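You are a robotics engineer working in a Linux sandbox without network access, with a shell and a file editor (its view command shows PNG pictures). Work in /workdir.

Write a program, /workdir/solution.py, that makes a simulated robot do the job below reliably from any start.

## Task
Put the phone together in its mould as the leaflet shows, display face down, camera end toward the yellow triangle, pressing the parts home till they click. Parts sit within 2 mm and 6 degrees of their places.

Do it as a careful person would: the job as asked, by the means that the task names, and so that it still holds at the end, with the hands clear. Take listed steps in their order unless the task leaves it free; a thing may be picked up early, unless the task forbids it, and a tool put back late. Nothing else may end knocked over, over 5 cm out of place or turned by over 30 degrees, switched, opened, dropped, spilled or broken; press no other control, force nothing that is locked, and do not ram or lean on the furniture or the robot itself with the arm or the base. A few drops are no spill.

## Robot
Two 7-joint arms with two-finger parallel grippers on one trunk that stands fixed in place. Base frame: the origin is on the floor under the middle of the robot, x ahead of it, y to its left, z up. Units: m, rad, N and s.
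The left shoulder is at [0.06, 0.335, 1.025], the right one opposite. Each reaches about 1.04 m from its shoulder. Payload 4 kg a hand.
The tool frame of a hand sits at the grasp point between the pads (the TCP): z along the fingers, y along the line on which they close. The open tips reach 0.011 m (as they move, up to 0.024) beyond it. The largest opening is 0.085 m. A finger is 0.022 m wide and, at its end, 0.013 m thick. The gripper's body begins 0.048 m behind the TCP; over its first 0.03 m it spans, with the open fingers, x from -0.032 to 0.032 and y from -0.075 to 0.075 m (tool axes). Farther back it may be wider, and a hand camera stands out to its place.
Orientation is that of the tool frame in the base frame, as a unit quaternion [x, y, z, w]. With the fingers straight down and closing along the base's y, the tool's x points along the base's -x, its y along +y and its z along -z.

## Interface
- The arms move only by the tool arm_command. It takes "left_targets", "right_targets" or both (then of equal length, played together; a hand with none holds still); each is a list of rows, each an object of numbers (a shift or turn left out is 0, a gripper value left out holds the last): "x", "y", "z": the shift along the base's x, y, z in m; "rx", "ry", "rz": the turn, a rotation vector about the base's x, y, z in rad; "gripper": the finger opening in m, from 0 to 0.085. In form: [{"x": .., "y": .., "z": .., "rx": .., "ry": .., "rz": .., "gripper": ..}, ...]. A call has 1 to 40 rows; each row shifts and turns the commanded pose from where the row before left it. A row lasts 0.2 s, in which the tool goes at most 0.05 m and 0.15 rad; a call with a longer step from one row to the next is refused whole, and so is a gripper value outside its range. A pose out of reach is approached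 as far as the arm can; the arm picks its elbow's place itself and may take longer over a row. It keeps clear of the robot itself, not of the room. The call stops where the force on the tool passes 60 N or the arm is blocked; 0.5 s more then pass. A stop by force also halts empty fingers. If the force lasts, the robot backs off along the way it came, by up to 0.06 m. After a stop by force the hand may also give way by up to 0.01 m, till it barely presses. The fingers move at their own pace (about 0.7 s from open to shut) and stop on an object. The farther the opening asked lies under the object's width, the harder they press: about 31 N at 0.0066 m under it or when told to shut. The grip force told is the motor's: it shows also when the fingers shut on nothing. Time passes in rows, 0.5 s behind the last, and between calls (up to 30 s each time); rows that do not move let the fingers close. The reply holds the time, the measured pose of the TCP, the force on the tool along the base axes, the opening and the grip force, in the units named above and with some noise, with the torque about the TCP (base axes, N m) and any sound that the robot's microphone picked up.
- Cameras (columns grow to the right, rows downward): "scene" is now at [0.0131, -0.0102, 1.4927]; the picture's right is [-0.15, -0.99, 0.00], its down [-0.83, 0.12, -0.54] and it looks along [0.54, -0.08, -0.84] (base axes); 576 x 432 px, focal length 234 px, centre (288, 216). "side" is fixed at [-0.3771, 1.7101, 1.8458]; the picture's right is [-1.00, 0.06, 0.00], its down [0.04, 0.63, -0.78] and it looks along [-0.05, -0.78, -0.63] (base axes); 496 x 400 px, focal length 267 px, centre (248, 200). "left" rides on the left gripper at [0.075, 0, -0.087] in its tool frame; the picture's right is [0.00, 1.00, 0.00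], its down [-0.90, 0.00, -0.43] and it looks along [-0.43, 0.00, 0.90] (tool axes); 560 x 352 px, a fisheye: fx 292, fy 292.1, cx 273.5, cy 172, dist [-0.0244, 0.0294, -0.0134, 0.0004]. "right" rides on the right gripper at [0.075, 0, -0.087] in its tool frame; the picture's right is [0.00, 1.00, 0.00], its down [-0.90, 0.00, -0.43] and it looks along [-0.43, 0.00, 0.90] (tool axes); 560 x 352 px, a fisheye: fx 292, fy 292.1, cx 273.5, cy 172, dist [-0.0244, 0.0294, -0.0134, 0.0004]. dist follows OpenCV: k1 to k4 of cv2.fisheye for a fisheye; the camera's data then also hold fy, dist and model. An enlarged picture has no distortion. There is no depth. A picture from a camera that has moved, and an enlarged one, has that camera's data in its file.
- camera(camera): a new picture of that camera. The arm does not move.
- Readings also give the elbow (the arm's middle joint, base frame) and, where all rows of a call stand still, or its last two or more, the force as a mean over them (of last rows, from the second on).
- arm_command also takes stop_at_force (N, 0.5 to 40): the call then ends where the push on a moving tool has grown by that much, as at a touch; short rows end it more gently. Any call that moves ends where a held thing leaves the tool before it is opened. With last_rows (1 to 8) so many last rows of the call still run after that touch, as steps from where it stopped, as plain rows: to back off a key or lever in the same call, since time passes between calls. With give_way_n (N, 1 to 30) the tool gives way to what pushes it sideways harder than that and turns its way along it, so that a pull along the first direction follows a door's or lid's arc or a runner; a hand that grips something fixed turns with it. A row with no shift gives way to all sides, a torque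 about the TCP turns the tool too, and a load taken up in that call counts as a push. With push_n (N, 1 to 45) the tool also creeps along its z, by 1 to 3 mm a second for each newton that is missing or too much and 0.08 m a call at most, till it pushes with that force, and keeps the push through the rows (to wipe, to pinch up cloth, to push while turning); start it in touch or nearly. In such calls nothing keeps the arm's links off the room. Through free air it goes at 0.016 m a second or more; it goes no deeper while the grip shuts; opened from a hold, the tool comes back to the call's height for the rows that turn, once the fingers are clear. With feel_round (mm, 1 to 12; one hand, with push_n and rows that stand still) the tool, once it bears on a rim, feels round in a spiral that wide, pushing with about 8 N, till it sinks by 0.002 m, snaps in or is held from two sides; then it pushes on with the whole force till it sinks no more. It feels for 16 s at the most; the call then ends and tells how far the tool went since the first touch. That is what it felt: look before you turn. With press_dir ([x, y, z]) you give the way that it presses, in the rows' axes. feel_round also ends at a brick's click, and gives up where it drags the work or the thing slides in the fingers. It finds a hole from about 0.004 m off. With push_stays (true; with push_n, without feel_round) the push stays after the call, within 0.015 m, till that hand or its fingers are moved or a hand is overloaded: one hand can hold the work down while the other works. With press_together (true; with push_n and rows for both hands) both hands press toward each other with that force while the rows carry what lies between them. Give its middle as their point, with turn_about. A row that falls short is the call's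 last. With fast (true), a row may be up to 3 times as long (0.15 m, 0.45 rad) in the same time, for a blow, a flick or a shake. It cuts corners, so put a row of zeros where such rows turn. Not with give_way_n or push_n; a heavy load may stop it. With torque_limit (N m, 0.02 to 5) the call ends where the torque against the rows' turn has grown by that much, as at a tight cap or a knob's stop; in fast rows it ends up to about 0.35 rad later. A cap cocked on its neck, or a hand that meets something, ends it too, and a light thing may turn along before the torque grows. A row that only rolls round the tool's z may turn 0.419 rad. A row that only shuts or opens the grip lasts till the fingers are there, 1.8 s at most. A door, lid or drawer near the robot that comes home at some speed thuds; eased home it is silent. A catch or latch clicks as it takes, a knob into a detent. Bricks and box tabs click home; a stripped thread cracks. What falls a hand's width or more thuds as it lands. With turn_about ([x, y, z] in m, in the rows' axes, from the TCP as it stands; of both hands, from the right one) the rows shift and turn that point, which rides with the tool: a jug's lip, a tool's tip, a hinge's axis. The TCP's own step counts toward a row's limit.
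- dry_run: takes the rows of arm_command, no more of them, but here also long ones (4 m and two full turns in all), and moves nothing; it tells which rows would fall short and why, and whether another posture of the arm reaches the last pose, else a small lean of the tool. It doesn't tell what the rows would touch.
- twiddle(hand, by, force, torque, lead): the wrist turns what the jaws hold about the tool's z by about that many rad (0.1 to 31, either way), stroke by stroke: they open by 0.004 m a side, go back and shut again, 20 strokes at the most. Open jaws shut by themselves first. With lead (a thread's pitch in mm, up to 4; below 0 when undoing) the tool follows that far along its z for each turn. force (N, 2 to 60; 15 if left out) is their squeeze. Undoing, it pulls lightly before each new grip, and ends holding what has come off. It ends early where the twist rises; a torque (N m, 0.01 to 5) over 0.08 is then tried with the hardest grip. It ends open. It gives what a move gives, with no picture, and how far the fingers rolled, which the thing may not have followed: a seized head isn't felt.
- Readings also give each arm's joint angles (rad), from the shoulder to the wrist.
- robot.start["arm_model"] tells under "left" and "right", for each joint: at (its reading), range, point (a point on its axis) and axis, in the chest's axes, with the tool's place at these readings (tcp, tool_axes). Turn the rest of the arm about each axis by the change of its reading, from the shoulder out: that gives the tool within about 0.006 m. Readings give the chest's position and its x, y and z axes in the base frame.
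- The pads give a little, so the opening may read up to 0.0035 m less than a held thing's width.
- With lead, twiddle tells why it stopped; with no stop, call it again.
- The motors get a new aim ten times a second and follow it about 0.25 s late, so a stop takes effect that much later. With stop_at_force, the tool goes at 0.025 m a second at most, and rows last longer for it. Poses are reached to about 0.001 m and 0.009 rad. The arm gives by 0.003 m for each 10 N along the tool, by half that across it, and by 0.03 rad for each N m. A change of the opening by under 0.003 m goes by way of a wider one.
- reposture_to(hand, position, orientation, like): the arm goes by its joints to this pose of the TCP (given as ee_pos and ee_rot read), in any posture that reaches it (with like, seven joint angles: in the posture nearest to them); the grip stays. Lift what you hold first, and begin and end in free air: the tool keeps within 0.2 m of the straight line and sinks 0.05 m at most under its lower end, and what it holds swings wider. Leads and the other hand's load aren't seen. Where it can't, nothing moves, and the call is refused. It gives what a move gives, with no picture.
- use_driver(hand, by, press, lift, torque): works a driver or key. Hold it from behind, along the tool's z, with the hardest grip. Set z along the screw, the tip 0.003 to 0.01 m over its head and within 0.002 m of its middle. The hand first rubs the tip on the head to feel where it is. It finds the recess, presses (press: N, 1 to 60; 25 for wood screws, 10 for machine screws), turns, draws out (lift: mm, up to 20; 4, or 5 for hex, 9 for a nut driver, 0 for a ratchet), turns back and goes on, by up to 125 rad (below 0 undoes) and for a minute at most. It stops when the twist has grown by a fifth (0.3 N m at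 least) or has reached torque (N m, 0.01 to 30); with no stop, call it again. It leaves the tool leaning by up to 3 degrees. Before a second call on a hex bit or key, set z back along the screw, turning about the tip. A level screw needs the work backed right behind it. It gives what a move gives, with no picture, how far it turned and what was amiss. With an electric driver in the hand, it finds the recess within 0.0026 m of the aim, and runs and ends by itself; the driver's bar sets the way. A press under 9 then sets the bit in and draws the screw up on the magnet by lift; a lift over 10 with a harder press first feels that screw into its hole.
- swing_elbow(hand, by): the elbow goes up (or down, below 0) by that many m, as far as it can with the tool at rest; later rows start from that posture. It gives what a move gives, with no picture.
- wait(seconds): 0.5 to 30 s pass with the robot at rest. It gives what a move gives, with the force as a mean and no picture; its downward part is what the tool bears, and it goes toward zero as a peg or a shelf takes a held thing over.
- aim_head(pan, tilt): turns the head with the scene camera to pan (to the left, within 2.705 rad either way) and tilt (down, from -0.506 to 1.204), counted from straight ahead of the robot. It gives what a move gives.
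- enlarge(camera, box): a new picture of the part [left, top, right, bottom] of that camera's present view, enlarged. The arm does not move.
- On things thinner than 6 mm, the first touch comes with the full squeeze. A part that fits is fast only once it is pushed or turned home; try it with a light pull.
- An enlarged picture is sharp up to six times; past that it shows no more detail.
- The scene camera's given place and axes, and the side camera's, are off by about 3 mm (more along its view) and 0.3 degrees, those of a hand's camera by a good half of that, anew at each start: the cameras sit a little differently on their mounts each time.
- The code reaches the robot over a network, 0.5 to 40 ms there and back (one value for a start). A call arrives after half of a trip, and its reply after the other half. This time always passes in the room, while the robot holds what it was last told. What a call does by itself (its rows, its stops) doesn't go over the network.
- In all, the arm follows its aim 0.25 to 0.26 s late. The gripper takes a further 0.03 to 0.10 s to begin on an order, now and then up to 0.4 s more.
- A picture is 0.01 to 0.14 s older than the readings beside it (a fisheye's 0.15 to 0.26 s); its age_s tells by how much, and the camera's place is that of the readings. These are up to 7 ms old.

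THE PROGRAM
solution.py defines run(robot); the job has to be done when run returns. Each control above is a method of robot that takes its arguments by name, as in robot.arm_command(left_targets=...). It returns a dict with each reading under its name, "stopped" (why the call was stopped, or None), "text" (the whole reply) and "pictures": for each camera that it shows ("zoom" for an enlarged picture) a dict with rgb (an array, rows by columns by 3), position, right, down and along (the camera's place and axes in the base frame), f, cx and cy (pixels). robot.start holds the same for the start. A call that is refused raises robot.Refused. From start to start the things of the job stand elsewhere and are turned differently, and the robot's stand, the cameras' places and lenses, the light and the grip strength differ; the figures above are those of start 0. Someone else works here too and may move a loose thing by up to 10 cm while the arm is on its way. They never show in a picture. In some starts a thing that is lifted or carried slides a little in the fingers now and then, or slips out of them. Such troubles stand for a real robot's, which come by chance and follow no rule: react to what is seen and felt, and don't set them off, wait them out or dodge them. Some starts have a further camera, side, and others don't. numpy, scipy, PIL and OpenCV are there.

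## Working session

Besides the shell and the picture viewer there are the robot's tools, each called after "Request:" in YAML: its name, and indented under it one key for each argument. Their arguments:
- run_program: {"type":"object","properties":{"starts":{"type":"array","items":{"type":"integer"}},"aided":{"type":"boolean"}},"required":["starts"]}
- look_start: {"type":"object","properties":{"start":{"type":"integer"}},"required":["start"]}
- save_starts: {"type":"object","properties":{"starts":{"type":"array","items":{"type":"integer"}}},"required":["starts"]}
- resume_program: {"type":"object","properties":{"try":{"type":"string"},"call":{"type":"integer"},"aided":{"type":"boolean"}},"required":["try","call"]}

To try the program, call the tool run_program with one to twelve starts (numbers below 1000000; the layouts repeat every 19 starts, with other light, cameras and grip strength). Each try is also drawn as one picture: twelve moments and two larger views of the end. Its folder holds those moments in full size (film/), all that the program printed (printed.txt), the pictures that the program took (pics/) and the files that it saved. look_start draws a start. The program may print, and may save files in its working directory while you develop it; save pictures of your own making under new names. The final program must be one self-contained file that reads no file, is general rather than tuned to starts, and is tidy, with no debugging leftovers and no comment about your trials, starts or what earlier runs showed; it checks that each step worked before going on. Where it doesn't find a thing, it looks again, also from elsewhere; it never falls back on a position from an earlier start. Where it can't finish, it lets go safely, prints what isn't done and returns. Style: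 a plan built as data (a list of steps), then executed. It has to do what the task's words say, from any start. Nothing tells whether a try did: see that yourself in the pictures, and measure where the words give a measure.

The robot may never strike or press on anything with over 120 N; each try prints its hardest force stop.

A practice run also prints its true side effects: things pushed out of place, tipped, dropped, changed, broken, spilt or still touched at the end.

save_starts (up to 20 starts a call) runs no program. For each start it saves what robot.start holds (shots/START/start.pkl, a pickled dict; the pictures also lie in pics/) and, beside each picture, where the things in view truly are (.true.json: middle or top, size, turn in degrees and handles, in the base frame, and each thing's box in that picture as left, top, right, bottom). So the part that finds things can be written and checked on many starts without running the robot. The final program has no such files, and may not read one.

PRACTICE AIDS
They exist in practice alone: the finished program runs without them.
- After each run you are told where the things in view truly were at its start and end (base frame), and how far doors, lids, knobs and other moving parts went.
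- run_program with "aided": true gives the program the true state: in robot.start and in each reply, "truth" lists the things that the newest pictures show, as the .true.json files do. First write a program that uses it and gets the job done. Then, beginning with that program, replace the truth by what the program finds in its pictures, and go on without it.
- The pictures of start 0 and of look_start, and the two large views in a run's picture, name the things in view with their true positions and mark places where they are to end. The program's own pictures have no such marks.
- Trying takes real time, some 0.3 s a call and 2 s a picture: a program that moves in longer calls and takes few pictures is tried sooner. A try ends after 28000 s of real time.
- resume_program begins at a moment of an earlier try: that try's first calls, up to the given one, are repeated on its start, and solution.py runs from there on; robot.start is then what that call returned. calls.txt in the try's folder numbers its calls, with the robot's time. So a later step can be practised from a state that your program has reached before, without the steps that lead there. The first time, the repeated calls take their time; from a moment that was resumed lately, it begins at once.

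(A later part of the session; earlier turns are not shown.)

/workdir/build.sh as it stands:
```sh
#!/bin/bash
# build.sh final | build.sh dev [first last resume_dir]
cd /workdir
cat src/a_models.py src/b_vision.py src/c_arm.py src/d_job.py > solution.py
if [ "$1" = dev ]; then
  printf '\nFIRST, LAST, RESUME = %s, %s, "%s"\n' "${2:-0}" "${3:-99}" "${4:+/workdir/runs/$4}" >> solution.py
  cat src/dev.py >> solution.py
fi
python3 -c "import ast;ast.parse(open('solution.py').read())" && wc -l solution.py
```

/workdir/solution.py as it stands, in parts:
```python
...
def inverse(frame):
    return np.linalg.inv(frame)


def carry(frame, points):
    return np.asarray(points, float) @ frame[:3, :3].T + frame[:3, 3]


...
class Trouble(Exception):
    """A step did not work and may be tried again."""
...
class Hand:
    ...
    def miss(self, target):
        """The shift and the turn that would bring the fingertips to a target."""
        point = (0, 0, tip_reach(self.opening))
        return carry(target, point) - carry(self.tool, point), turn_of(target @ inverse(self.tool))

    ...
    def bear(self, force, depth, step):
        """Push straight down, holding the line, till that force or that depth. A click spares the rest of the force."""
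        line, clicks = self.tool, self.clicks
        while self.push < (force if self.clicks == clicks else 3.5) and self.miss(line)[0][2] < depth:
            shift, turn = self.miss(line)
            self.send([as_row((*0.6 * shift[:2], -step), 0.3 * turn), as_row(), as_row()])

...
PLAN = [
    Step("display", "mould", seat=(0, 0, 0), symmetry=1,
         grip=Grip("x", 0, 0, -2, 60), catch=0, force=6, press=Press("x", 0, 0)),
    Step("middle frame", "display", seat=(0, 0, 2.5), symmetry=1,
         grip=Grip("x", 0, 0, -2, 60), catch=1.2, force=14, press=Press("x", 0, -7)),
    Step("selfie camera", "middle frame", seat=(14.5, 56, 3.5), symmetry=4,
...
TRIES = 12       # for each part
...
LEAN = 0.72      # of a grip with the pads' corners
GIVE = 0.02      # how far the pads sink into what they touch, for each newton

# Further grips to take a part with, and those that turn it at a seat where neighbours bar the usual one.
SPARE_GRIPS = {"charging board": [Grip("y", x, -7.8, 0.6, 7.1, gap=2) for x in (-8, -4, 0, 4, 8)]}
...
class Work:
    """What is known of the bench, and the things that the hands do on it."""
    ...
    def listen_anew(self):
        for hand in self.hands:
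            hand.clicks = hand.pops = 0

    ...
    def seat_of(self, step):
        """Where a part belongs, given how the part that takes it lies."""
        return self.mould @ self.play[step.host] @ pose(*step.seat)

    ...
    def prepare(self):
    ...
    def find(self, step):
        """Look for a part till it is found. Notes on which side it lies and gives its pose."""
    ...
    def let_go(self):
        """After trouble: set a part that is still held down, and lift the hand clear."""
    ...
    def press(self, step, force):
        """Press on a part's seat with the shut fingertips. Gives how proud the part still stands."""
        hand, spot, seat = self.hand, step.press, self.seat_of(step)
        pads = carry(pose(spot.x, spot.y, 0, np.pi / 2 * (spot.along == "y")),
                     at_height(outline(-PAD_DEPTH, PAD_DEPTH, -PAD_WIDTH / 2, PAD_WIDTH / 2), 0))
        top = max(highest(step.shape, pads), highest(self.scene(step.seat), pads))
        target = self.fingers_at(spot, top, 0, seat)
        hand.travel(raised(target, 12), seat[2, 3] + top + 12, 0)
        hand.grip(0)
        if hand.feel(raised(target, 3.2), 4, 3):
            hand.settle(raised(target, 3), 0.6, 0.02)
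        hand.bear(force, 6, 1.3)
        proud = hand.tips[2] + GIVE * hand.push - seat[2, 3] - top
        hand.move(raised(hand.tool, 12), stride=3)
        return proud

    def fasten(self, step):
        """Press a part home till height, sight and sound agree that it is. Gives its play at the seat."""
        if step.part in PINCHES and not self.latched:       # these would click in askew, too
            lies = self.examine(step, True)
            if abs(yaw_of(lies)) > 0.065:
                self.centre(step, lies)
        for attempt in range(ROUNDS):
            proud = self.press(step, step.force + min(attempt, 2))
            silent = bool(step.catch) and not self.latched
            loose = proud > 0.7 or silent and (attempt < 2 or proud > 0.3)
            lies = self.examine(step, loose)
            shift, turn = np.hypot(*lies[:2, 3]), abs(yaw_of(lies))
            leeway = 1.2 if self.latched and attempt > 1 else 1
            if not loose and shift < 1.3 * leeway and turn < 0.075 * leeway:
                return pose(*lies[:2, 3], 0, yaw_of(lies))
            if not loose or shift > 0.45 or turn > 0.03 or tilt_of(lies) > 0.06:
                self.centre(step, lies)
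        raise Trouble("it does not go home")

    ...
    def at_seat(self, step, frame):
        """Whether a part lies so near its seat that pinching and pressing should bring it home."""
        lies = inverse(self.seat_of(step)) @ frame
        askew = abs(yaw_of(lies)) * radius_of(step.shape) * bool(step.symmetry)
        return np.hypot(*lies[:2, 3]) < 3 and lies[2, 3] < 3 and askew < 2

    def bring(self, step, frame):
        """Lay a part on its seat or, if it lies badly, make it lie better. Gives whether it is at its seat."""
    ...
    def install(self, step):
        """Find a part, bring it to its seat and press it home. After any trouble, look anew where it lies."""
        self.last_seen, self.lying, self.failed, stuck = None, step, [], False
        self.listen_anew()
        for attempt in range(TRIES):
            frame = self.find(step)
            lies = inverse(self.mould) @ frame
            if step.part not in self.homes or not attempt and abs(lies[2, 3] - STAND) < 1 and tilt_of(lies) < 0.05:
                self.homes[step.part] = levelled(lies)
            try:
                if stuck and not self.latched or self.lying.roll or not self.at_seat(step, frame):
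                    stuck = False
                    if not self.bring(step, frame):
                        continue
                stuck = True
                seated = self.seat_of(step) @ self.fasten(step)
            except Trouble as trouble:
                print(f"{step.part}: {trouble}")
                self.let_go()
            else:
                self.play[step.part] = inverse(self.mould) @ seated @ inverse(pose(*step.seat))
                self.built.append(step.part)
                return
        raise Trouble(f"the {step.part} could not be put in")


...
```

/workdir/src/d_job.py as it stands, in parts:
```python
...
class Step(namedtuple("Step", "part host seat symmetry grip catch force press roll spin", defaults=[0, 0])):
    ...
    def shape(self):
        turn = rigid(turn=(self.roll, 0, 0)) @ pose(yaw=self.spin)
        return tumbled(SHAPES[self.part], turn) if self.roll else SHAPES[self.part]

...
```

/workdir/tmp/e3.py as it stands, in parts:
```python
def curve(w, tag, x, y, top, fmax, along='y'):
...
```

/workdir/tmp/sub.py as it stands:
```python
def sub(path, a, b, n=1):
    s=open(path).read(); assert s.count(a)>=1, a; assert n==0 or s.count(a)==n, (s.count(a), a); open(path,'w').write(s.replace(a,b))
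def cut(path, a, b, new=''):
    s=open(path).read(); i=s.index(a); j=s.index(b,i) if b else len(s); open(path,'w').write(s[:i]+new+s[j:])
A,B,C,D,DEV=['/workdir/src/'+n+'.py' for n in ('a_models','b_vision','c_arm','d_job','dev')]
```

```bash
cd /workdir; for f in runs/04[69]*/log.txt runs/051*/log.txt runs/056*/log.txt; do awk -v f=$f 'BEGIN{printf "%s ", f} /^== [0-9]/{n=0} /heard: .*snap/{n++} /heard: .*pop/{n--} /^== done/{printf "%d ", n} END{print ""}' $f; done; ls runs/005_start0/leaf*; python3 - <<'EOF'
import cv2, glob, numpy as np
fs = sorted(glob.glob('runs/005_start0/leaf*.png'))
ims = [cv2.imread(f) for f in fs]; print([i.shape for i in ims])
ims = [cv2.resize(i, (400, int(400 * ims[0].shape[0] / ims[0].shape[1])), interpolation=cv2.INTER_AREA) for i in ims]
while len(ims) % 4: ims.append(np.zeros_like(ims[0]))
cv2.imwrite('tmp/leafall.png', np.vstack([np.hstack(ims[i:i+4]) for i in range(0, len(ims), 4)]))
EOF
```

```text
runs/046_start22/log.txt 0 1 0 0 1 1 1 1 0 1 1 1 1 0 1 1 
runs/046_start24/log.txt 0 1 0 0 1 1 1 1 0 1 1 1 1 0 1 1 
runs/046_start25/log.txt 0 1 0 0 1 1 1 1 0 1 1 1 1 0 1 1 
runs/046_start26/log.txt 0 1 0 0 1 1 1 1 0 1 1 1 1 0 1 1 
runs/049_start27/log.txt 0 1 0 0 1 1 1 1 0 1 1 1 1 1 1 1 
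runs/049_start28/log.txt 0 1 0 0 1 1 1 1 0 1 1 1 1 1 1 1 
runs/049_start29/log.txt 0 1 0 0 1 1 1 1 0 1 1 1 1 1 1 1 
runs/049_start30/log.txt 0 1 0 0 1 1 1 1 0 1 1 1 1 0 1 1 
runs/051_start31/log.txt 0 1 0 0 1 1 1 1 0 1 1 1 1 1 1 1 
runs/051_start32/log.txt 0 1 0 0 1 1 1 1 0 1 1 1 1 1 1 1 
runs/051_start33/log.txt 0 1 0 0 1 1 1 1 0 1 1 1 1 1 1 1 
runs/051_start35/log.txt 0 0 
runs/051_start36/log.txt 0 1 0 0 1 1 1 1 0 1 1 1 1 0 1 1 
runs/051_start37/log.txt 0 1 0 0 1 1 1 1 0 1 1 1 0 
runs/056_start39/log.txt 0 1 0 0 1 1 1 1 0 1 1 1 1 1 1 1 
runs/056_start44/log.txt 0 1 0 0 1 1 1 1 0 1 1 1 1 1 1 1 
runs/005_start0/leaf01.png
runs/005_start0/leaf02.png
runs/005_start0/leaf03.png
runs/005_start0/leaf04.png
runs/005_start0/leaf05.png
runs/005_start0/leaf06.png
runs/005_start0/leaf07.png
runs/005_start0/leaf08.png
runs/005_start0/leaf09.png
runs/005_start0/leaf10.png
runs/005_start0/leaf11.png
runs/005_start0/leaf12.png
[(560, 560, 3), (560, 560, 3), (560, 560, 3), (560, 560, 3), (560, 560, 3), (560, 560, 3), (560, 560, 3), (560, 560, 3), (560, 560, 3), (560, 560, 3), (560, 560, 3), (560, 560, 3)]
```

View /workdir/tmp/leafall.png

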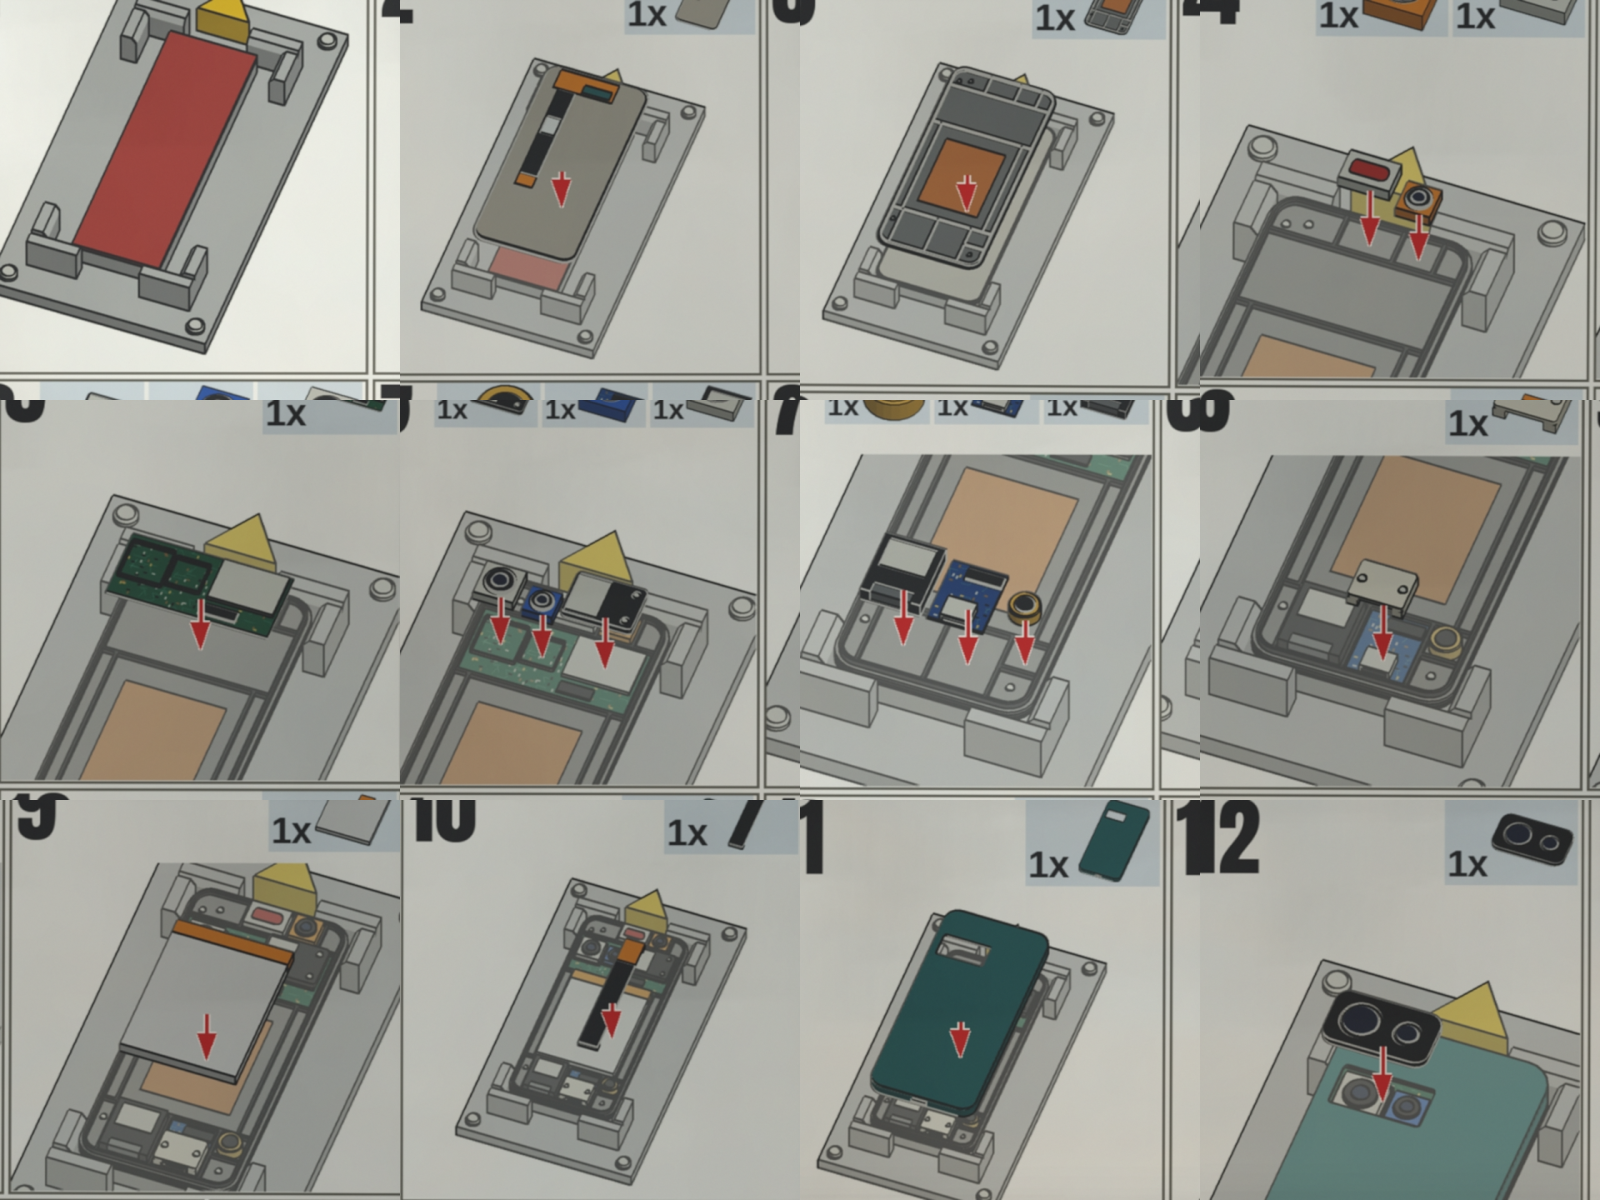

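```bash
cd /workdir; for r in 046_start22 049_start30 051_start36 056_start44; do echo "#### $r"; awk '/^== 13/{on=1} /^== done link/{on=0} on' runs/$r/log.txt | grep -v "locate\|score\|tri z\|inspect\|route\|register" | cut -c1-210; done
```

```text
#### 046_start22
== 13 link cable (call 732)
  [738] ways(0): WAYS 4.2 b4.2 x [ 0.   0.  -0.8 11. ] tilt 0.00 | 3.0 b5.4 y [ 0.    0.05 -2.   75.1 ] tilt 0.00 | 2.9 b5.4 y [-3.75  0.05 -2.   75.1 ] tilt 0.00
  [742] settle(2): 0.0 miss [-0.16  0.21 -0.22] [-2. -4.  4.] tips [-108.9   103.38   -5.55] w=15.8 gf=0.0 F=[ 0.9 -0.8  0.5]
  [743] grip(1): tips [-108.9   103.48   -5.58] w=10.9 gf=17.9 F=[-0.3 -0.5  0.7]
    ov211 in_hand link cable s=0.93 at [-108.62  103.5    24.4 ] deg [-0.   -0.06 -0.92] moved [ 0.08  0.18 -0.  ]
    ov212 in_hand link cable s=0.93 at [-108.62  103.52   24.4 ] deg [-0.   -0.05 -0.92] moved [ 0.08 -0.2  -0.  ]
    ov213 in_hand link cable s=0.95 at [10.05 -7.09 16.  ] deg [ 0.11 -0.22 -0.35] moved [ 0.01 -0.05 -0.  ]
  [751] drop_of(0): 3.62
  [753] settle(1): 0.0 miss [0.16 0.22 0.12] [ 0. -4.  3.] tips [ 9.67 -7.4   8.72] w=10.9 gf=17.4 F=[0.  0.1 0. ]
    ov215 in_hand link cable s=0.92 at [ 9.75 -7.51  9.6 ] deg [-0.23 -0.29 -0.36] moved [-0.01  0.02  0.  ]
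  [756] grip(1): tips [ 9.67 -7.4   8.94] w=15.2 gf=0.0 F=[ 0.8 -0.2 -0.3]
  [759] grip(1): tips [ 9.97 -7.1  20.84] w=0.0 gf=27.6 F=[ 0.1 -1.2  0.1]
  [760] settle(0): 0.0 miss [ 0.5  -0.57 -0.34] [-0.  0.  2.] tips [ 8.97 -7.8  12.54] w=0.0 gf=28.1 F=[0.2 1.1 0.2]
  [763] arm_command ['heard: snap']
  [764] arm_command ['heard: pop']
  [764] bear(4): clicks 1 10.9/0 9.6/2 9.0/3 8.7/5 tips [ 8.82 -8.06  8.74] w=0.0 gf=26.2 F=[-0.9 -0.5  4.8]
  [765] press(8): PROUD -0.36
    ov218 examine link cable s=0.80 at [ 9.45 -7.85  5.35] deg [-0.28  0.23 -0.64] moved [-0.12  0.27 -0.65]
  [771] examine(6): LIES [-0.12 -0.38 -0.45] deg [-0.28  0.23 -0.29]
  [773] grip(1): tips [10.22 -7.4  22.04] w=0.0 gf=29.4 F=[-0.8  0.6 -0.3]
  [776] settle(2): 0.0 miss [-0.62  0.14 -0.14] [-2.  2. -1.] tips [ 9.72 -6.86 12.34] w=0.0 gf=29.3 F=[ 0.2  0.1 -0.8]
  [784] bear(8): clicks 1 11.5/-0 9.3/-0 8.6/1 8.5/4 8.3/7 8.3/8 8.3/9 8.3/12 tips [10.37 -6.26  8.34] w=0.0 gf=26.6 F=[-1.6  1.8 11.8]
  [785] press(14): PROUD -0.62
    ov220 examine link cable s=0.86 at [ 9.82 -7.51  5.31] deg [-0.3  -0.01 -0.51] moved [-0.16 -0.03 -0.28]
  [791] examine(6): LIES [-0.12 -0.37 -0.49] deg [-0.3  -0.01 -0.25]
  [793] grip(1): tips [10.57 -7.21 21.63] w=0.1 gf=29.5 F=[0.2 0.8 0. ]
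  [795] settle(1): 0.0 miss [0.17 0.57 0.06] [ 6. -0.  0.] tips [10.52 -7.31 12.13] w=0.1 gf=28.9 F=[ 0.3 -0.6  0.5]
  [804] bear(9): clicks 1 11.3/-1 10.1/-0 8.7/2 8.5/3 8.5/5 8.4/6 8.3/8 8.3/10 8.2/12 tips [10.76 -6.86  8.24] w=0.1 gf=26.1 F=[-0.1  1.9 11.9]
  [805] press(14): PROUD -0.73
    ov222 examine link cable s=0.92 at [10.18 -7.21  5.8 ] deg [-0.04  0.   -0.7 ] moved [-0.14 -0.07 -0.  ]
  [808] examine(3): LIES [ 0.02 -0.47 -0.  ] deg [-0.04  0.   -0.43]
  TRUTH []
#### 049_start30
== 13 link cable (call 756)
  [762] find(6): FOUND roll 0.0 spin 0.0 [-117.06  123.16   -5.  ] [-0.    0.   -2.99]
  [762] ways(0): WAYS 4.2 b4.2 x [ 0.   0.  -0.8 11.   0.   5. ] tilt 0.00 | 3.0 b5.4 y [ 0.    0.05 -2.   75.1   0.    5.  ] tilt 0.00 | 2.9 b5.4 y [-3.75  0.05 -2.   75.1   0.    5.  ] tilt 0.00
  [767] settle(3): 0.0 miss [0.18 0.   0.28] [-2.  0.  5.] tips [-117.06  122.97   -6.04] w=16.6 gf=0.1 F=[ 0.5 -0.4  0. ]
  [768] grip(1): tips [-117.16  122.97   -6.08] w=11.4 gf=10.2 F=[-1.1 -0.3 -0.7]
    ov258 in_hand link cable s=0.98 at [-117.27  122.49   24.7 ] deg [-0.01  0.01 -3.24] moved [ 0.18 -0.06 -0.  ]
    ov259 in_hand link cable s=0.99 at [-117.32  122.51   24.69] deg [ 0.02  1.04 -3.24] moved [ 0.13 -0.05 -0.  ]
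    ov260 in_hand link cable s=0.98 at [10.   -7.16 14.89] deg [-0.47 -0.09 -0.13] moved [-0.01 -0.01 -0.  ]
  [776] drop_of(0): 4.08
  [780] settle(3): 0.0 miss [-0.03 -0.04  0.18] [ 6.  2. -2.] tips [ 9.67 -7.65  8.62] w=11.2 gf=9.5 F=[ 0.   0.8 -0.8]
    ov262 in_hand link cable s=0.95 at [ 9.97 -7.54  9.69] deg [ 0.1  -0.41 -0.25] moved [ 0.03 -0.01 -0.  ]
    ov263 in_hand link cable s=0.96 at [ 9.9  -7.53  9.69] deg [ 0.1   0.61 -0.24] moved [-0.04 -0.   -0.  ]
  [783] grip(1): tips [ 9.87 -8.35  8.42] w=12.2 gf=0.0 F=[-0.4 -0.3  0.9]
  [787] grip(1): tips [10.33 -7.85 21.83] w=0.2 gf=22.4 F=[-0.7 -1.1  0.2]
  [788] settle(0): 0.0 miss [-0.13 -0.2   0.26] [-4.  2. -2.] tips [ 9.93 -7.25 11.93] w=0.2 gf=22.1 F=[ 0.   0.4 -0.7]
  [791] arm_command ['heard: snap']
  [793] arm_command ['heard: pop']
  [793] bear(5): clicks 1 11.1/-0 10.0/0 8.7/1 8.6/3 8.5/6 tips [10.17 -6.79  8.53] w=0.2 gf=21.1 F=[0.  0.6 5.9]
  [794] press(10): PROUD -0.56
    ov266 examine link cable s=0.84 at [10.12 -7.79  4.47] deg [-0.04 -1.77 -0.85] moved [-0.06 -0.01 -0.33]
  [800] examine(6): LIES [ 0.11 -0.19 -1.33] deg [-0.04 -1.77 -0.57]
  [802] grip(1): tips [10.07 -7.39 22.03] w=0.1 gf=25.0 F=[-1.1 -0.1 -0.2]
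  [803] settle(0): 0.0 miss [0.39 0.22 0.26] [ 0. -0. -2.] tips [10.22 -7.99 11.93] w=0.1 gf=24.7 F=[ 0.6  0.  -1.1]
  [812] bear(9): clicks 1 10.8/-0 8.9/0 9.0/0 8.7/2 8.5/4 8.5/6 8.2/9 8.1/10 8.1/12 tips [10.67 -7.19  8.13] w=0.1 gf=20.6 F=[-0.7  1.3 11.9]
  [813] press(13): PROUD -0.83
    ov268 examine link cable s=0.84 at [10.11 -7.16  4.57] deg [ 0.74 -1.35 -0.62] moved [ 0.07  0.44 -0.64]
  [819] examine(6): LIES [ 0.02 -0.01 -1.23] deg [ 0.74 -1.35 -0.38]
  [821] grip(1): tips [10.27 -5.79 21.63] w=0.2 gf=24.4 F=[ 0.6  0.2 -0.4]
  [827] settle(5): 0.0 miss [-0.06  0.43  0.06] [ 4. -0. -1.] tips [10.52 -7.09 12.13] w=0.2 gf=25.5 F=[-0.8 -0.1 -0.2]
  [836] bear(9): clicks 1 10.9/-0 9.8/-1 8.9/0 8.6/3 8.4/6 8.4/6 8.4/9 8.3/11 8.3/13 tips [10.77 -6.49  8.33] w=0.2 gf=20.7 F=[ 0.   1.4 12.7]
  [837] press(18): PROUD -0.62
    ov270 examine link cable s=0.92 at [10.05 -7.46  5.8 ] deg [-0.03 -0.   -0.91] moved [-0.03 -0.3  -0.  ]
  [840] examine(3): LIES [-0.27 -0.62 -0.  ] deg [-0.03 -0.   -0.69]
  TRUTH []
#### 051_start36
== 13 link cable (call 1041)
  [1047] find(6): FOUND roll 0.0 spin 0.0 [-126.65  103.08   -5.  ] [-0.    0.   -0.89]
  [1047] ways(0): WAYS 4.2 b4.2 x [ 0.   0.  -0.8 11.   0.   5. ] tilt 0.00 | 3.0 b5.4 y [ 0.    0.05 -2.   75.1   0.    5.  ] tilt 0.00 | 2.9 b5.4 y [-3.5   0.05 -2.   75.1   0.    5.  ] tilt 0.00
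  [1052] settle(3): 0.0 miss [-0.01 -0.34  0.13] [ 0.  4. -2.] tips [-126.99  103.09    0.89] w=19.6 gf=0.1 F=[-0.1  0.4 -0.8]
  [1057] settle(4): 0.0 miss [-0.06  0.36 -0.27] [-0. -2. -6.] tips [-126.29  103.15   -5.41] w=19.6 gf=0.1 F=[-0.1  0.   0. ]
  [1058] grip(1): tips [-126.39  103.05   -5.54] w=11.2 gf=8.4 F=[0.4 0.1 0.4]
    ov296 in_hand link cable s=0.97 at [-126.73  102.94   25.  ] deg [-0.01 -0.05 -0.57] moved [-0.05  0.46 -0.  ]
    ov297 in_hand link cable s=0.97 at [-126.68  102.96   25.  ] deg [-0.01 -1.07 -0.57] moved [ 0.    0.08 -0.  ]
    ov298 in_hand link cable s=0.95 at [ 8.64 -8.23 15.4 ] deg [-0.01  0.02 -0.1 ] moved [-0.01  0.02 -0.  ]
  [1066] drop_of(0): 3.55
  [1070] settle(3): 0.0 miss [ 0.22  0.03 -0.14] [ 0. -0.  3.] tips [ 9.45 -8.15  8.97] w=10.8 gf=8.5 F=[0.1 0.  0.2]
    ov300 in_hand link cable s=0.84 at [ 9.6 -7.8  9.5] deg [ 0.1  -0.14 -0.18] moved [ 0.01 -0.01 -0.  ]
  [1073] grip(1): tips [ 9.65 -8.3   8.96] w=12.4 gf=0.0 F=[-0.2 -0.4 -0.7]
  [1077] grip(1): tips [ 9.45 -7.9  22.08] w=0.0 gf=20.7 F=[ 0.6 -0.1  0.1]
  [1080] settle(2): 0.0 miss [ 0.39 -0.19 -0.18] [-0.  0. -0.] tips [ 9.35 -8.   12.38] w=0.0 gf=20.6 F=[0.1 0.5 0.3]
  [1083] arm_command ['heard: snap']
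  [1085] arm_command ['heard: pop']
  [1085] bear(5): clicks 1 11.4/-0 10.0/1 8.9/0 8.7/3 8.5/5 tips [ 9.7  -7.7   8.48] w=0.0 gf=14.7 F=[-0.3 -1.6  4.8]
  [1086] press(12): PROUD -0.62
    ov303 examine link cable s=0.86 at [ 9.26 -7.75  6.16] deg [-1.09 -0.25 -0.59] moved [-0.29 -0.14  0.17]
  [1092] examine(6): LIES [-0.15 -0.62  0.36] deg [-1.09 -0.25 -0.54]
  [1104] settle(10): 0.0 miss [ 0.05 -0.26 -0.27] [-0.  0.  0.] tips [ 9.15 -7.8   9.08] w=14.9 gf=0.0 F=[-0.4 -0.6  0. ]
  [1105] grip(1): tips [ 9.15 -7.9   9.07] w=10.0 gf=0.1 F=[ 0.2  1.  -0.2]
  [1120] settle(15): 0.0 miss [ 0.27 -0.21 -0.17] [-2. -0.  0.] tips [ 9.2  -7.4   8.97] w=10.0 gf=0.1 F=[ 0.3  0.1 -0.9]
  [1121] grip(1): tips [ 9.2  -7.4   8.97] w=13.0 gf=0.1 F=[-0.7  0.4 -0.1]
  [1122] centre(30): CENTRED
  [1124] grip(1): tips [ 8.91 -6.75 20.98] w=0.0 gf=20.1 F=[ 0.  -0.2 -0.1]
  [1128] settle(3): 0.0 miss [-0.43  0.59 -0.18] [6. 4. 0.] tips [10.   -6.7  12.38] w=0.0 gf=20.5 F=[-0.8  0.2 -0.6]
  [1135] bear(7): clicks 1 11.1/-0 10.0/0 8.8/-0 8.6/3 8.5/5 8.3/8 8.0/11 tips [ 9.85 -6.5   7.98] w=0.0 gf=14.9 F=[-1.   1.  11.1]
  [1136] press(14): PROUD -0.99
    ov305 examine link cable s=0.89 at [ 9.22 -8.08  6.23] deg [-0.91  0.55 -0.42] moved [-0.2  -0.14  0.23]
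  [1142] examine(6): LIES [-0.29 -0.91  0.43] deg [-0.91  0.55 -0.36]
  [1145] settle(1): 0.0 miss [-0.18  0.19 -0.37] [6. 4. 4.] tips [ 9.7  -7.9   9.18] w=15.0 gf=0.1 F=[-0.9  0.6  0.6]
  [1146] grip(1): tips [ 9.55 -7.9   9.07] w=10.0 gf=0.0 F=[0.4 0.5 0.9]
  [1147] settle(1): 0.0 miss [ 0.02  0.04 -0.37] [ 0. -4.  6.] tips [ 9.55 -7.2   9.17] w=10.0 gf=0.0 F=[0.4 0.2 0. ]
  [1148] grip(1): tips [ 9.55 -7.2   9.06] w=12.4 gf=0.2 F=[-0.4 -0.2 -0.1]
  [1149] centre(7): CENTRED
  [1151] grip(1): tips [ 9.45 -7.29 20.58] w=0.0 gf=20.2 F=[ 0.1 -0.5  0.4]
  [1154] settle(2): 0.0 miss [ 0.43  0.59 -0.28] [ 2.  0. -2.] tips [10.1  -7.6  12.48] w=0.0 gf=19.9 F=[ 0.3 -0.4  0. ]
  [1161] bear(7): clicks 1 11.2/1 9.3/0 8.7/1 8.5/5 8.4/6 8.3/8 8.2/12 tips [10.05 -7.    8.18] w=0.0 gf=15.2 F=[-0.1 -1.1 11.8]
  [1162] press(13): PROUD -0.78
    ov307 examine link cable s=0.92 at [ 8.8  -7.63  5.8 ] deg [-0.02 -0.   -0.52] moved [ 0.04 -0.08 -0.  ]
  [1165] examine(3): LIES [-0.41 -0.55 -0.  ] deg [-0.02 -0.   -0.37]
  TRUTH []
#### 056_start44
== 13 link cable (call 1014)
  [1020] find(6): FOUND roll 0.0 spin 0.0 [-123.32  111.53   -5.  ] [-0.   -0.   -0.18]
  [1020] ways(0): WAYS 4.2 b4.2 x [ 0.   0.  -0.8 11.   0.   5. ] tilt 0.00 | 3.0 b5.4 y [-0.    0.05 -2.   75.1   0.    5.  ] tilt 0.00 | 2.9 b5.4 y [ 3.5   0.05 -2.   75.1   0.    5.  ] tilt 0.00
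  [1023] settle(1): 0.0 miss [0.09 0.17 0.07] [-4.  6.  0.] tips [-123.16  111.44    0.92] w=18.5 gf=0.1 F=[0.5 0.4 0.4]
  [1027] settle(3): 0.0 miss [ 0.13 -0.39 -0.33] [-2.  0.  0.] tips [-123.71  111.39   -5.38] w=18.5 gf=0.1 F=[ 0.3  0.4 -0.4]
  [1028] grip(1): tips [-123.71  111.59   -5.57] w=10.8 gf=9.9 F=[-0.5  0.4  1.9]
    ov298 in_hand link cable s=0.78 at [-123.94  109.79   25.4 ] deg [-0.    0.06 -0.24] moved [-0.03 -0.14 -0.  ]
    ov299 in_hand link cable s=0.88 at [10.03 -7.57 16.  ] deg [-0.    0.28 -0.15] moved [-0.   -0.02 -0.  ]
    ov300 in_hand link cable s=0.91 at [ 9.97 -7.58 16.  ] deg [-0.    1.32 -0.15] moved [-0.06 -0.03 -0.  ]
  [1036] drop_of(0): 3.57
  [1049] settle(12): 0.0 miss [-0.16  0.03 -0.23] [-4. -0.  2.] tips [ 9.56 -6.55  9.03] w=10.8 gf=10.7 F=[ 0.5 -0.1  0.2]
    ov302 in_hand link cable s=0.78 at [ 9.76 -6.88  9.6 ] deg [-0.01  0.35 -0.14] moved [ 0.03 -0.01 -0.  ]
    ov303 in_hand link cable s=0.79 at [ 9.7  -6.87  9.6 ] deg [-0.01  1.41 -0.13] moved [-0.03 -0.   -0.  ]
  [1052] grip(1): tips [ 9.76 -6.65  9.03] w=13.1 gf=0.1 F=[ 0.4 -0.1 -0.2]
  [1056] grip(1): tips [ 9.5  -6.71 20.35] w=0.0 gf=17.2 F=[ 0.1  0.1 -0.2]
  [1059] settle(2): 0.0 miss [-0.39 -0.1   0.35] [-4.  0.  2.] tips [ 9.56 -6.65 11.85] w=0.0 gf=16.8 F=[0.  0.4 0.5]
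  [1061] arm_command ['heard: snap']
  [1062] bear(3): clicks 1 10.1/1 8.9/1 8.9/4 tips [ 9.96 -6.75  8.95] w=0.0 gf=11.3 F=[-1.6  0.3  3.7]
  [1063] press(10): PROUD -0.18
    ov306 examine link cable s=0.95 at [ 9.7  -6.98  5.8 ] deg [-0.    0.   -0.35] moved [ 0.04  0.06 -0.  ]
  [1066] examine(3): LIES [ 0.08 -0.14 -0.  ] deg [-0.    0.   -0.32]
  TRUTH []
```

```bash
cd /workdir; grep -n '"link cable"\|"battery"\|"main board"\|"charging board"' -A2 src/a_models.py
```

```text
157:    "main board": slab(54, 24.6, 0.8, GREEN) + box(4.1, 26.1, -4.4, 11.3, 0.8, 2.3, METAL)
158-    + fence(-18.8, 2.2, 15.2, 15.2, 0.7, 0.8, 1.9, METAL, 1) + fence(-4.9, 2.2, 12.2, 12.2, 0.7, 0.8, 1.9, METAL, 1)
159-    + box(4.4, 15.4, -10.9, -6.9, 0.8, 1.7, BLACK),
--
165:    "charging board": slab(16.8, 21.5, 0.8, NAVY) + box(-2.9, 8.1, 5.3, 9.3, 0.8, 1.8, BLACK)
166-    + box(-4.4, 4.4, -10.9, -3.8, 0.8, 3.6, METAL, 0.8),
167-    "loudspeaker": slab(18, 21.4, 4.5, BLACK) + box(-7, 7, -0.9, 9, 4.5, 4.7, METAL)
--
171:    "battery": box(-22, 22, -30, 24.5, 0, 4.4, WHITE) + box(-22, 22, 24.5, 30, 0, 4.5, ORANGE)
172-    + box(-16, 16, 13, 18, 4.4, 4.45, PRINT, sharp=False) + box(-10.5, 10.5, -24, -15.5, 4.4, 4.45, STEEL, sharp=False),
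173:    "link cable": box(-5.2, 5.2, -37.4, -33.4, 0, 2.9, METAL) + box(-5.2, 5.2, 33.4, 37.4, 0, 2.9, METAL)
174-    + box(-5.5, 5.5, -37.5, 22.3, 2.9, 3.4, BLACK) + box(-5.5, 5.5, 22.3, 37.6, 2.9, 3, BLACK, sharp=False)
175-    + box(-5.5, 5.5, 22.3, 37.6, 3, 3.4, ORANGE),
```

```bash
cd /workdir; for f in runs/0[2-5]*/log.txt; do awk -v f=$f '/^== [0-9]/{name=$3" "$4; s=""} /heard: /{ if ($0 ~ /snap/) s=s" snap"; if ($0 ~ /pop/) s=s" POP"; w=1} / bear\(/{ if (w) {match($0, /clicks.*tips/); s=s" {"substr($0, RSTART+9, RLENGTH-14)"}"}; w=0} /^== done/{ if (s ~ /POP/ || name ~ /link/) print f, name, substr(s,1,230)}' $f; done
```

```text
runs/024_start0/log.txt main board  snap {7.2/0 6.8/1 5.6/3} POP {5.2/16 4.7/21 4.6/27 4.5/31 4.4/33 4.3/40 4.3/43}
runs/024_start0/log.txt wide camera  snap {10.1/0 9.0/1} POP {8.0/17 7.8/22 7.7/27 7.0/31 7.0/34 6.9/40}
runs/024_start0/log.txt main camera  snap snap snap {10.5/2 9.3/1} POP {9.1/5 9.0/5 8.8/9 8.7/9 8.2/11 8.2/12} POP {8.0/16 7.2/20 7.3/29 7.4/29 7.4/34 7.3/39 7.3/44}
runs/024_start0/log.txt board cover  snap {10.0/0 9.3/1 8.0/3} snap {8.1/3} POP {7.6/8 7.4/10 7.4/15 6.8/19 6.7/21 6.6/24 6.5/29 6.5/34 6.4/37 6.4/42}
runs/024_start0/log.txt port cover  snap {9.2/5 8.9/10 8.9/11} POP
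runs/024_start0/log.txt battery (call  {9.8/0 9.8/2 9.7/4} snap {9.1/16 9.0/22 8.5/24} POP
runs/024_start0/log.txt link cable 
runs/027_start0/log.txt link cable 
runs/033_start0/log.txt link cable  snap {11.1/-0 9.8/0 8.5/2 8.4/4}
runs/034_start1/log.txt link cable 
runs/034_start2/log.txt link cable  snap {11.3/0 10.2/0 9.2/2 8.7/2 8.3/4}
runs/036_start12/log.txt link cable  snap {11.0/0 9.7/1 9.0/1 8.9/4}
runs/036_start15/log.txt link cable 
runs/043_start23/log.txt link cable  snap POP {10.1/0 9.7/1 8.7/3 8.6/3 8.3/6}
runs/046_start22/log.txt link cable  snap POP {10.9/0 9.6/2 9.0/3 8.7/5}
runs/046_start24/log.txt link cable  snap POP {10.2/0 9.9/1 9.0/3 8.9/3 8.8/5}
runs/046_start25/log.txt link cable  snap POP {11.1/1 10.2/0 8.9/2 8.6/5}
runs/046_start26/log.txt link cable  snap POP {10.4/-1 9.9/2 8.9/3 8.6/5}
runs/048_start0/log.txt link cable 
runs/049_start27/log.txt link cable  snap {11.0/0 10.2/0 10.0/2 8.8/2 8.7/4}
runs/049_start28/log.txt link cable  snap {11.0/0 10.1/0 8.6/2 8.5/4}
runs/049_start29/log.txt link cable  snap {11.5/0 10.2/0 9.3/1 8.9/3 8.8/4}
runs/049_start30/log.txt link cable  snap POP {11.1/-0 10.0/0 8.7/1 8.6/3 8.5/6}
runs/051_start31/log.txt link cable  snap {11.3/1 10.4/-0 8.6/0 8.6/3 8.6/4}
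runs/051_start32/log.txt link cable  snap {11.5/0 10.2/-0 9.8/0 8.7/2 8.6/4}
runs/051_start33/log.txt link cable  snap {10.7/1 10.2/0 8.9/2 8.8/4}
runs/051_start36/log.txt link cable  snap POP {11.4/-0 10.0/1 8.9/0 8.7/3 8.5/5}
runs/056_start39/log.txt link cable  snap {10.1/0 9.8/2 8.9/1 8.7/4}
runs/056_start44/log.txt link cable  snap {10.1/1 8.9/1 8.9/4}
runs/059_start2/log.txt link cable 
runs/059_start2/log.txt link cable 
```

```bash
cd /workdir; python3 - <<'EOF'
import glob, re, collections
import numpy as np
D = collections.defaultdict(list)
for f in sorted(glob.glob('runs/04[3-9]*/log.txt') + glob.glob('runs/05*/log.txt')):
    part = None; snap = None; curve = None
    for l in open(f):
        m = re.match(r'== \d+ (.*) \(call', l)
        if m: part = m[1]; snap = None
        m = re.match(r"\s+\[(\d+)\] \w+ \['heard: snap", l)
        if m: snap = int(m[1])
        m = re.match(r'\s+\[(\d+)\] bear\((\d+)\): clicks \d+ (.*) tips', l)
        if m: end, n = int(m[1]), int(m[2]); curve = [tuple(map(float, c.split('/'))) for c in m[3].split()][-n:] if n else []
        m = re.search(r'PROUD (\S+)', l)
        if m and snap and curve:
            k = snap - (end - n) - 1
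            if 0 <= k < len(curve):
                first = next((c for c in curve[k:] if c[1] >= 2), curve[-1])
                D[part].append((float(m[1]), float(m[1]) + first[0] - curve[-1][0], float(m[1]) + curve[k][0] - curve[-1][0], curve[k][1], curve[-1][1]))
            else: D[part + ' (early)'].append((float(m[1]), 0, 0, 0, curve[-1][1]))
            snap = None
for p, v in D.items():
    v = np.array(v); print(f'{p:26s} n={len(v):2d} proud {v[:,0].min():.2f}..{v[:,0].max():.2f} at2N {v[:,1].min():.2f}..{v[:,1].max():.2f} atclick {v[:,2].min():.2f}..{v[:,2].max():.2f} Fclick {v[:,3].min():.0f}..{v[:,3].max():.0f} Fend max {v[:,4].max():.0f}')
EOF
grep -n "^== 13" runs/056_start*/log.txt runs/059*/log.txt runs/051_start3[1-3]/log.txt; cat tmp/e19.py | head -40
```

```text
middle frame               n=24 proud -0.42..0.38 at2N -0.42..0.38 atclick -0.42..0.38 Fclick 1..5 Fend max 6
main board                 n=19 proud -0.07..0.43 at2N 0.03..0.53 atclick 0.03..0.53 Fclick 2..4 Fend max 6
wide camera                n=16 proud -0.14..0.31 at2N -0.01..0.41 atclick -0.01..0.92 Fclick -0..4 Fend max 6
main camera                n=15 proud -0.58..0.18 at2N -0.28..0.28 atclick -0.28..0.70 Fclick 1..4 Fend max 6
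board cover                n=16 proud -0.36..0.40 at2N -0.26..0.54 atclick -0.26..0.54 Fclick 2..4 Fend max 6
loudspeaker                n=20 proud -0.59..0.21 at2N -0.59..0.26 atclick -0.59..0.96 Fclick 0..4 Fend max 8
battery (early)            n= 1 proud 0.12..0.12 at2N 0.00..0.00 atclick 0.00..0.00 Fclick 0..0 Fend max 11
link cable                 n=15 proud -0.78..-0.18 at2N -0.55..-0.06 atclick -0.55..0.15 Fclick 0..3 Fend max 6
back                       n=15 proud -0.08..0.37 at2N -0.08..0.42 atclick -0.08..0.42 Fclick 2..6 Fend max 6
charging board             n=17 proud -0.39..0.20 at2N -0.19..0.20 atclick -0.19..0.20 Fclick 2..7 Fend max 7
port cover                 n=15 proud -0.49..0.22 at2N -0.49..0.32 atclick -0.29..0.90 Fclick 0..4 Fend max 6
battery                    n=14 proud -0.41..0.13 at2N -0.41..0.88 atclick -0.41..0.88 Fclick 0..3 Fend max 7
lens cover                 n=14 proud -0.64..-0.25 at2N -0.49..-0.05 atclick -0.48..0.11 Fclick 1..4 Fend max 7
main camera (early)        n= 1 proud -0.15..-0.15 at2N 0.00..0.00 atclick 0.00..0.00 Fclick 0..0 Fend max 8
loudspeaker (early)        n= 1 proud -0.60..-0.60 at2N 0.00..0.00 atclick 0.00..0.00 Fclick 0..0 Fend max 13
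main board (early)         n= 1 proud -0.54..-0.54 at2N 0.00..0.00 atclick 0.00..0.00 Fclick 0..0 Fend max 7
runs/056_start39/log.txt:657:== 13 link cable (call 786)
runs/056_start44/log.txt:713:== 13 link cable (call 1014)
runs/059_start2/log.txt:380:== 13 link cable (call 545)
runs/059_start2/log.txt:487:== 13 link cable (call 638)
runs/051_start31/log.txt:703:== 13 link cable (call 910)
runs/051_start32/log.txt:697:== 13 link cable (call 876)
runs/051_start33/log.txt:680:== 13 link cable (call 819)

class Done(Exception): pass
def _overlay(*a, **k): return np.zeros((8, 8, 3), np.uint8)
def _run(robot):
    w = Work(robot); w.prepare(); S = {s.part: s for s in PLAN}; w.play.update({n: np.eye(4) for n in SEATS})
    truth = lambda name: [(carry(inverse(w.mould), np.multiply(e['centre'], 1000)).round(), e['yaw'], e['tilt']) for e in DEV['truth'] or [] if name in e['name']]
    k = int(abs(w.mould[0, 3] - 505) > 20 or abs(w.mould[1, 3] + 15) > 20)
    seat_of, lay, guesses, find = Work.seat_of, Work.lay, Work.guesses, Work.find
    def off(f, d):
        Work.seat_of = lambda s, st: seat_of(s, st) @ d
        try: return f()
        finally: Work.seat_of = seat_of
    show = lambda l: f'{l[:3,3].round(1)} {np.degrees(turn_of(l)).round(1)} c{w.hand.clicks}p{w.hand.pops}'
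    def trial(name, count):
        step = S[name]; w.last_seen, w.lying, w.failed = None, step, []; DEV['step'] = name; print('== trial', name)
        frame = w.find(step); off(lambda: w.bring(step, frame), pose(0, 0.6, 0, 0.14))
        for n in range(count + 1):
            try:
                if n:
                    d = pose(0, 0.5 * (-1) ** (n // 2) * (n < count), 0, (0.14 if n < count else 0.095) * (-1) ** n); off(lambda: w.centre(step, inverse(d) @ lies), d)
                if n == count: break
                lies = w.examine(step, True); a = show(lies); w.centre(step, lies); lies = w.examine(step, True)
                print('R', name, a, '->', show(lies), truth(name))
            except Trouble as e: print('R', name, e); w.let_go()
        try: print('R fasten', show(w.fasten(step)), truth(name)); w.built.append(name)
        except Trouble as e: print('R', name, e)
    if k == 0:
        for n in ('display', 'middle frame', 'vibration motor', 'charging board', 'loudspeaker'): w.install(S[n])
        trial('port cover', 3)
    else:
        for n in ('display', 'middle frame', 'main board'): w.install(S[n])
        trial('board cover', 2)
        name = 'link cable'; step = S[name]
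        for rep in range(2):
            w.last_seen = None; DEV['step'] = name; Work.guesses, Work.find, Work.lay = guesses, find, lay; print('== sabotage', name); w.listen_anew(); w.failed = []
            try:
                frame = w.find(step) @ pose(yaw=-np.pi / 2); fake = step._replace(roll=1e-6, spin=np.pi / 2, grip=Grip('x', 0, 0, 0, 75.1, LEAN))
                way = next(W for W in w.ways(fake, frame) if W.grip is not fake.grip); w.pick(fake._replace(grip=way.grip), frame, way); w.put_back(w.taken); frame = w.last_seen
                way = next(W for W in w.ways(fake, frame) if W.grip is fake.grip); w.pick(fake, frame, way); w.turn_over(fake._replace(roll=np.pi))
            except (Trouble, StopIteration) as e: print('T', name, repr(e)); w.let_go(); continue
```

```bash
cd /workdir
cat > tmp/p64.py <<'EOF'
import sys
sys.path.insert(0, "tmp")
from sub import *
sub(C, '''        """Push straight down, holding the line, till that force or that depth. A click spares the rest of the force."""
        line, clicks = self.tool, self.clicks
        while self.push < (force if self.clicks == clicks else 3.5) and self.miss(line)[0][2] < depth:
''', '''        """Push straight down, holding the line, till that force, that depth or a click."""
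        line, clicks = self.tool, self.clicks
        while self.push < force and self.miss(line)[0][2] < depth and self.clicks == clicks:
''')
sub(D, '''GIVE = 0.02      # how far the pads sink into what they touch, for each newton
''', '''GIVE = 0.02      # how far the pads sink into what they touch, for each newton
TOUCH = 1.6      # a part that has clicked is pressed no harder, or its catch may let go again
''')
sub(D, '''        hand.bear(force, 6, 1.3)
''', '''        if not self.latched:
            hand.bear(force, 6, 1.3)
        hand.bear(TOUCH, 4, 0.7)
''')
sub(D, '''    def fasten(self, step):
        """Press a part home till height, sight and sound agree that it is. Gives its play at the seat."""
''', '''    def fasten(self, step, insist):
        """Press a part home till height, sight and sound agree that it is. Gives its play at the seat.

        One that lies flush but has not clicked has to be laid anew, if that is insisted on.
        """
''')
sub(D, '''            if not loose and shift < 1.3 * leeway and turn < 0.075 * leeway:
                return''', '''            if not loose and shift < 1.3 * leeway and turn < 0.075 * leeway:
                if silent and insist:
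                    raise Trouble("it lies flush, but its catch has not taken")
                return''')
sub(D, '''self.fasten(step)
''', '''self.fasten(step, insist=attempt < TRIES / 2)
''')
sub(D, '''                self.built.append(step.part)
                return
''', '''                self.built.append(step.part)
                return print(f"{step.part}: " + ("clicked home" if self.latched else "laid in"))
''')
EOF
python3 tmp/p64.py
cat > tmp/e20.py <<'EOF'

def _overlay(*a, **k): return np.zeros((8, 8, 3), np.uint8)
def _run(robot):
    w = Work(robot); w.prepare(); step = PLAN[13]
    for s in PLAN[:13]: w.install(s)
    truth = lambda: [(e['name'], carry(inverse(w.mould), np.multiply(e['centre'], 1000)).round(), e['yaw'], e['tilt']) for e in DEV['truth'] or [] if 'cable' in e['name']]
    w.install(step); h = w.hand; print('R first', h.clicks, h.pops, truth()); w.built.remove(step.part)
    w.press(step, 9); print('R second press while latched', h.clicks, h.pops)
    w.listen_anew(); w.press(step, 7); print('R popped?', h.clicks, h.pops)
    if not h.pops: return
    w.listen_anew(); w.last_seen = w.seat_of(step); w.lying, w.failed = step, []
    for attempt in range(4):
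        try:
            frame = w.find(step)
            if w.latched and w.at_seat(step, frame) or w.bring(step, frame):
                w.fasten(step, True); print('R fastened', attempt, h.clicks, h.pops, truth()); return
            print('R brought elsewhere', h.clicks, h.pops, truth())
        except Trouble as e:
            print('R trouble', e, h.clicks, h.pops, truth()); w.let_go()
EOF
./build.sh dev 13 99 056_start44 && cat tmp/e20.py >> solution.py
```

```text
1863 solution.py
```

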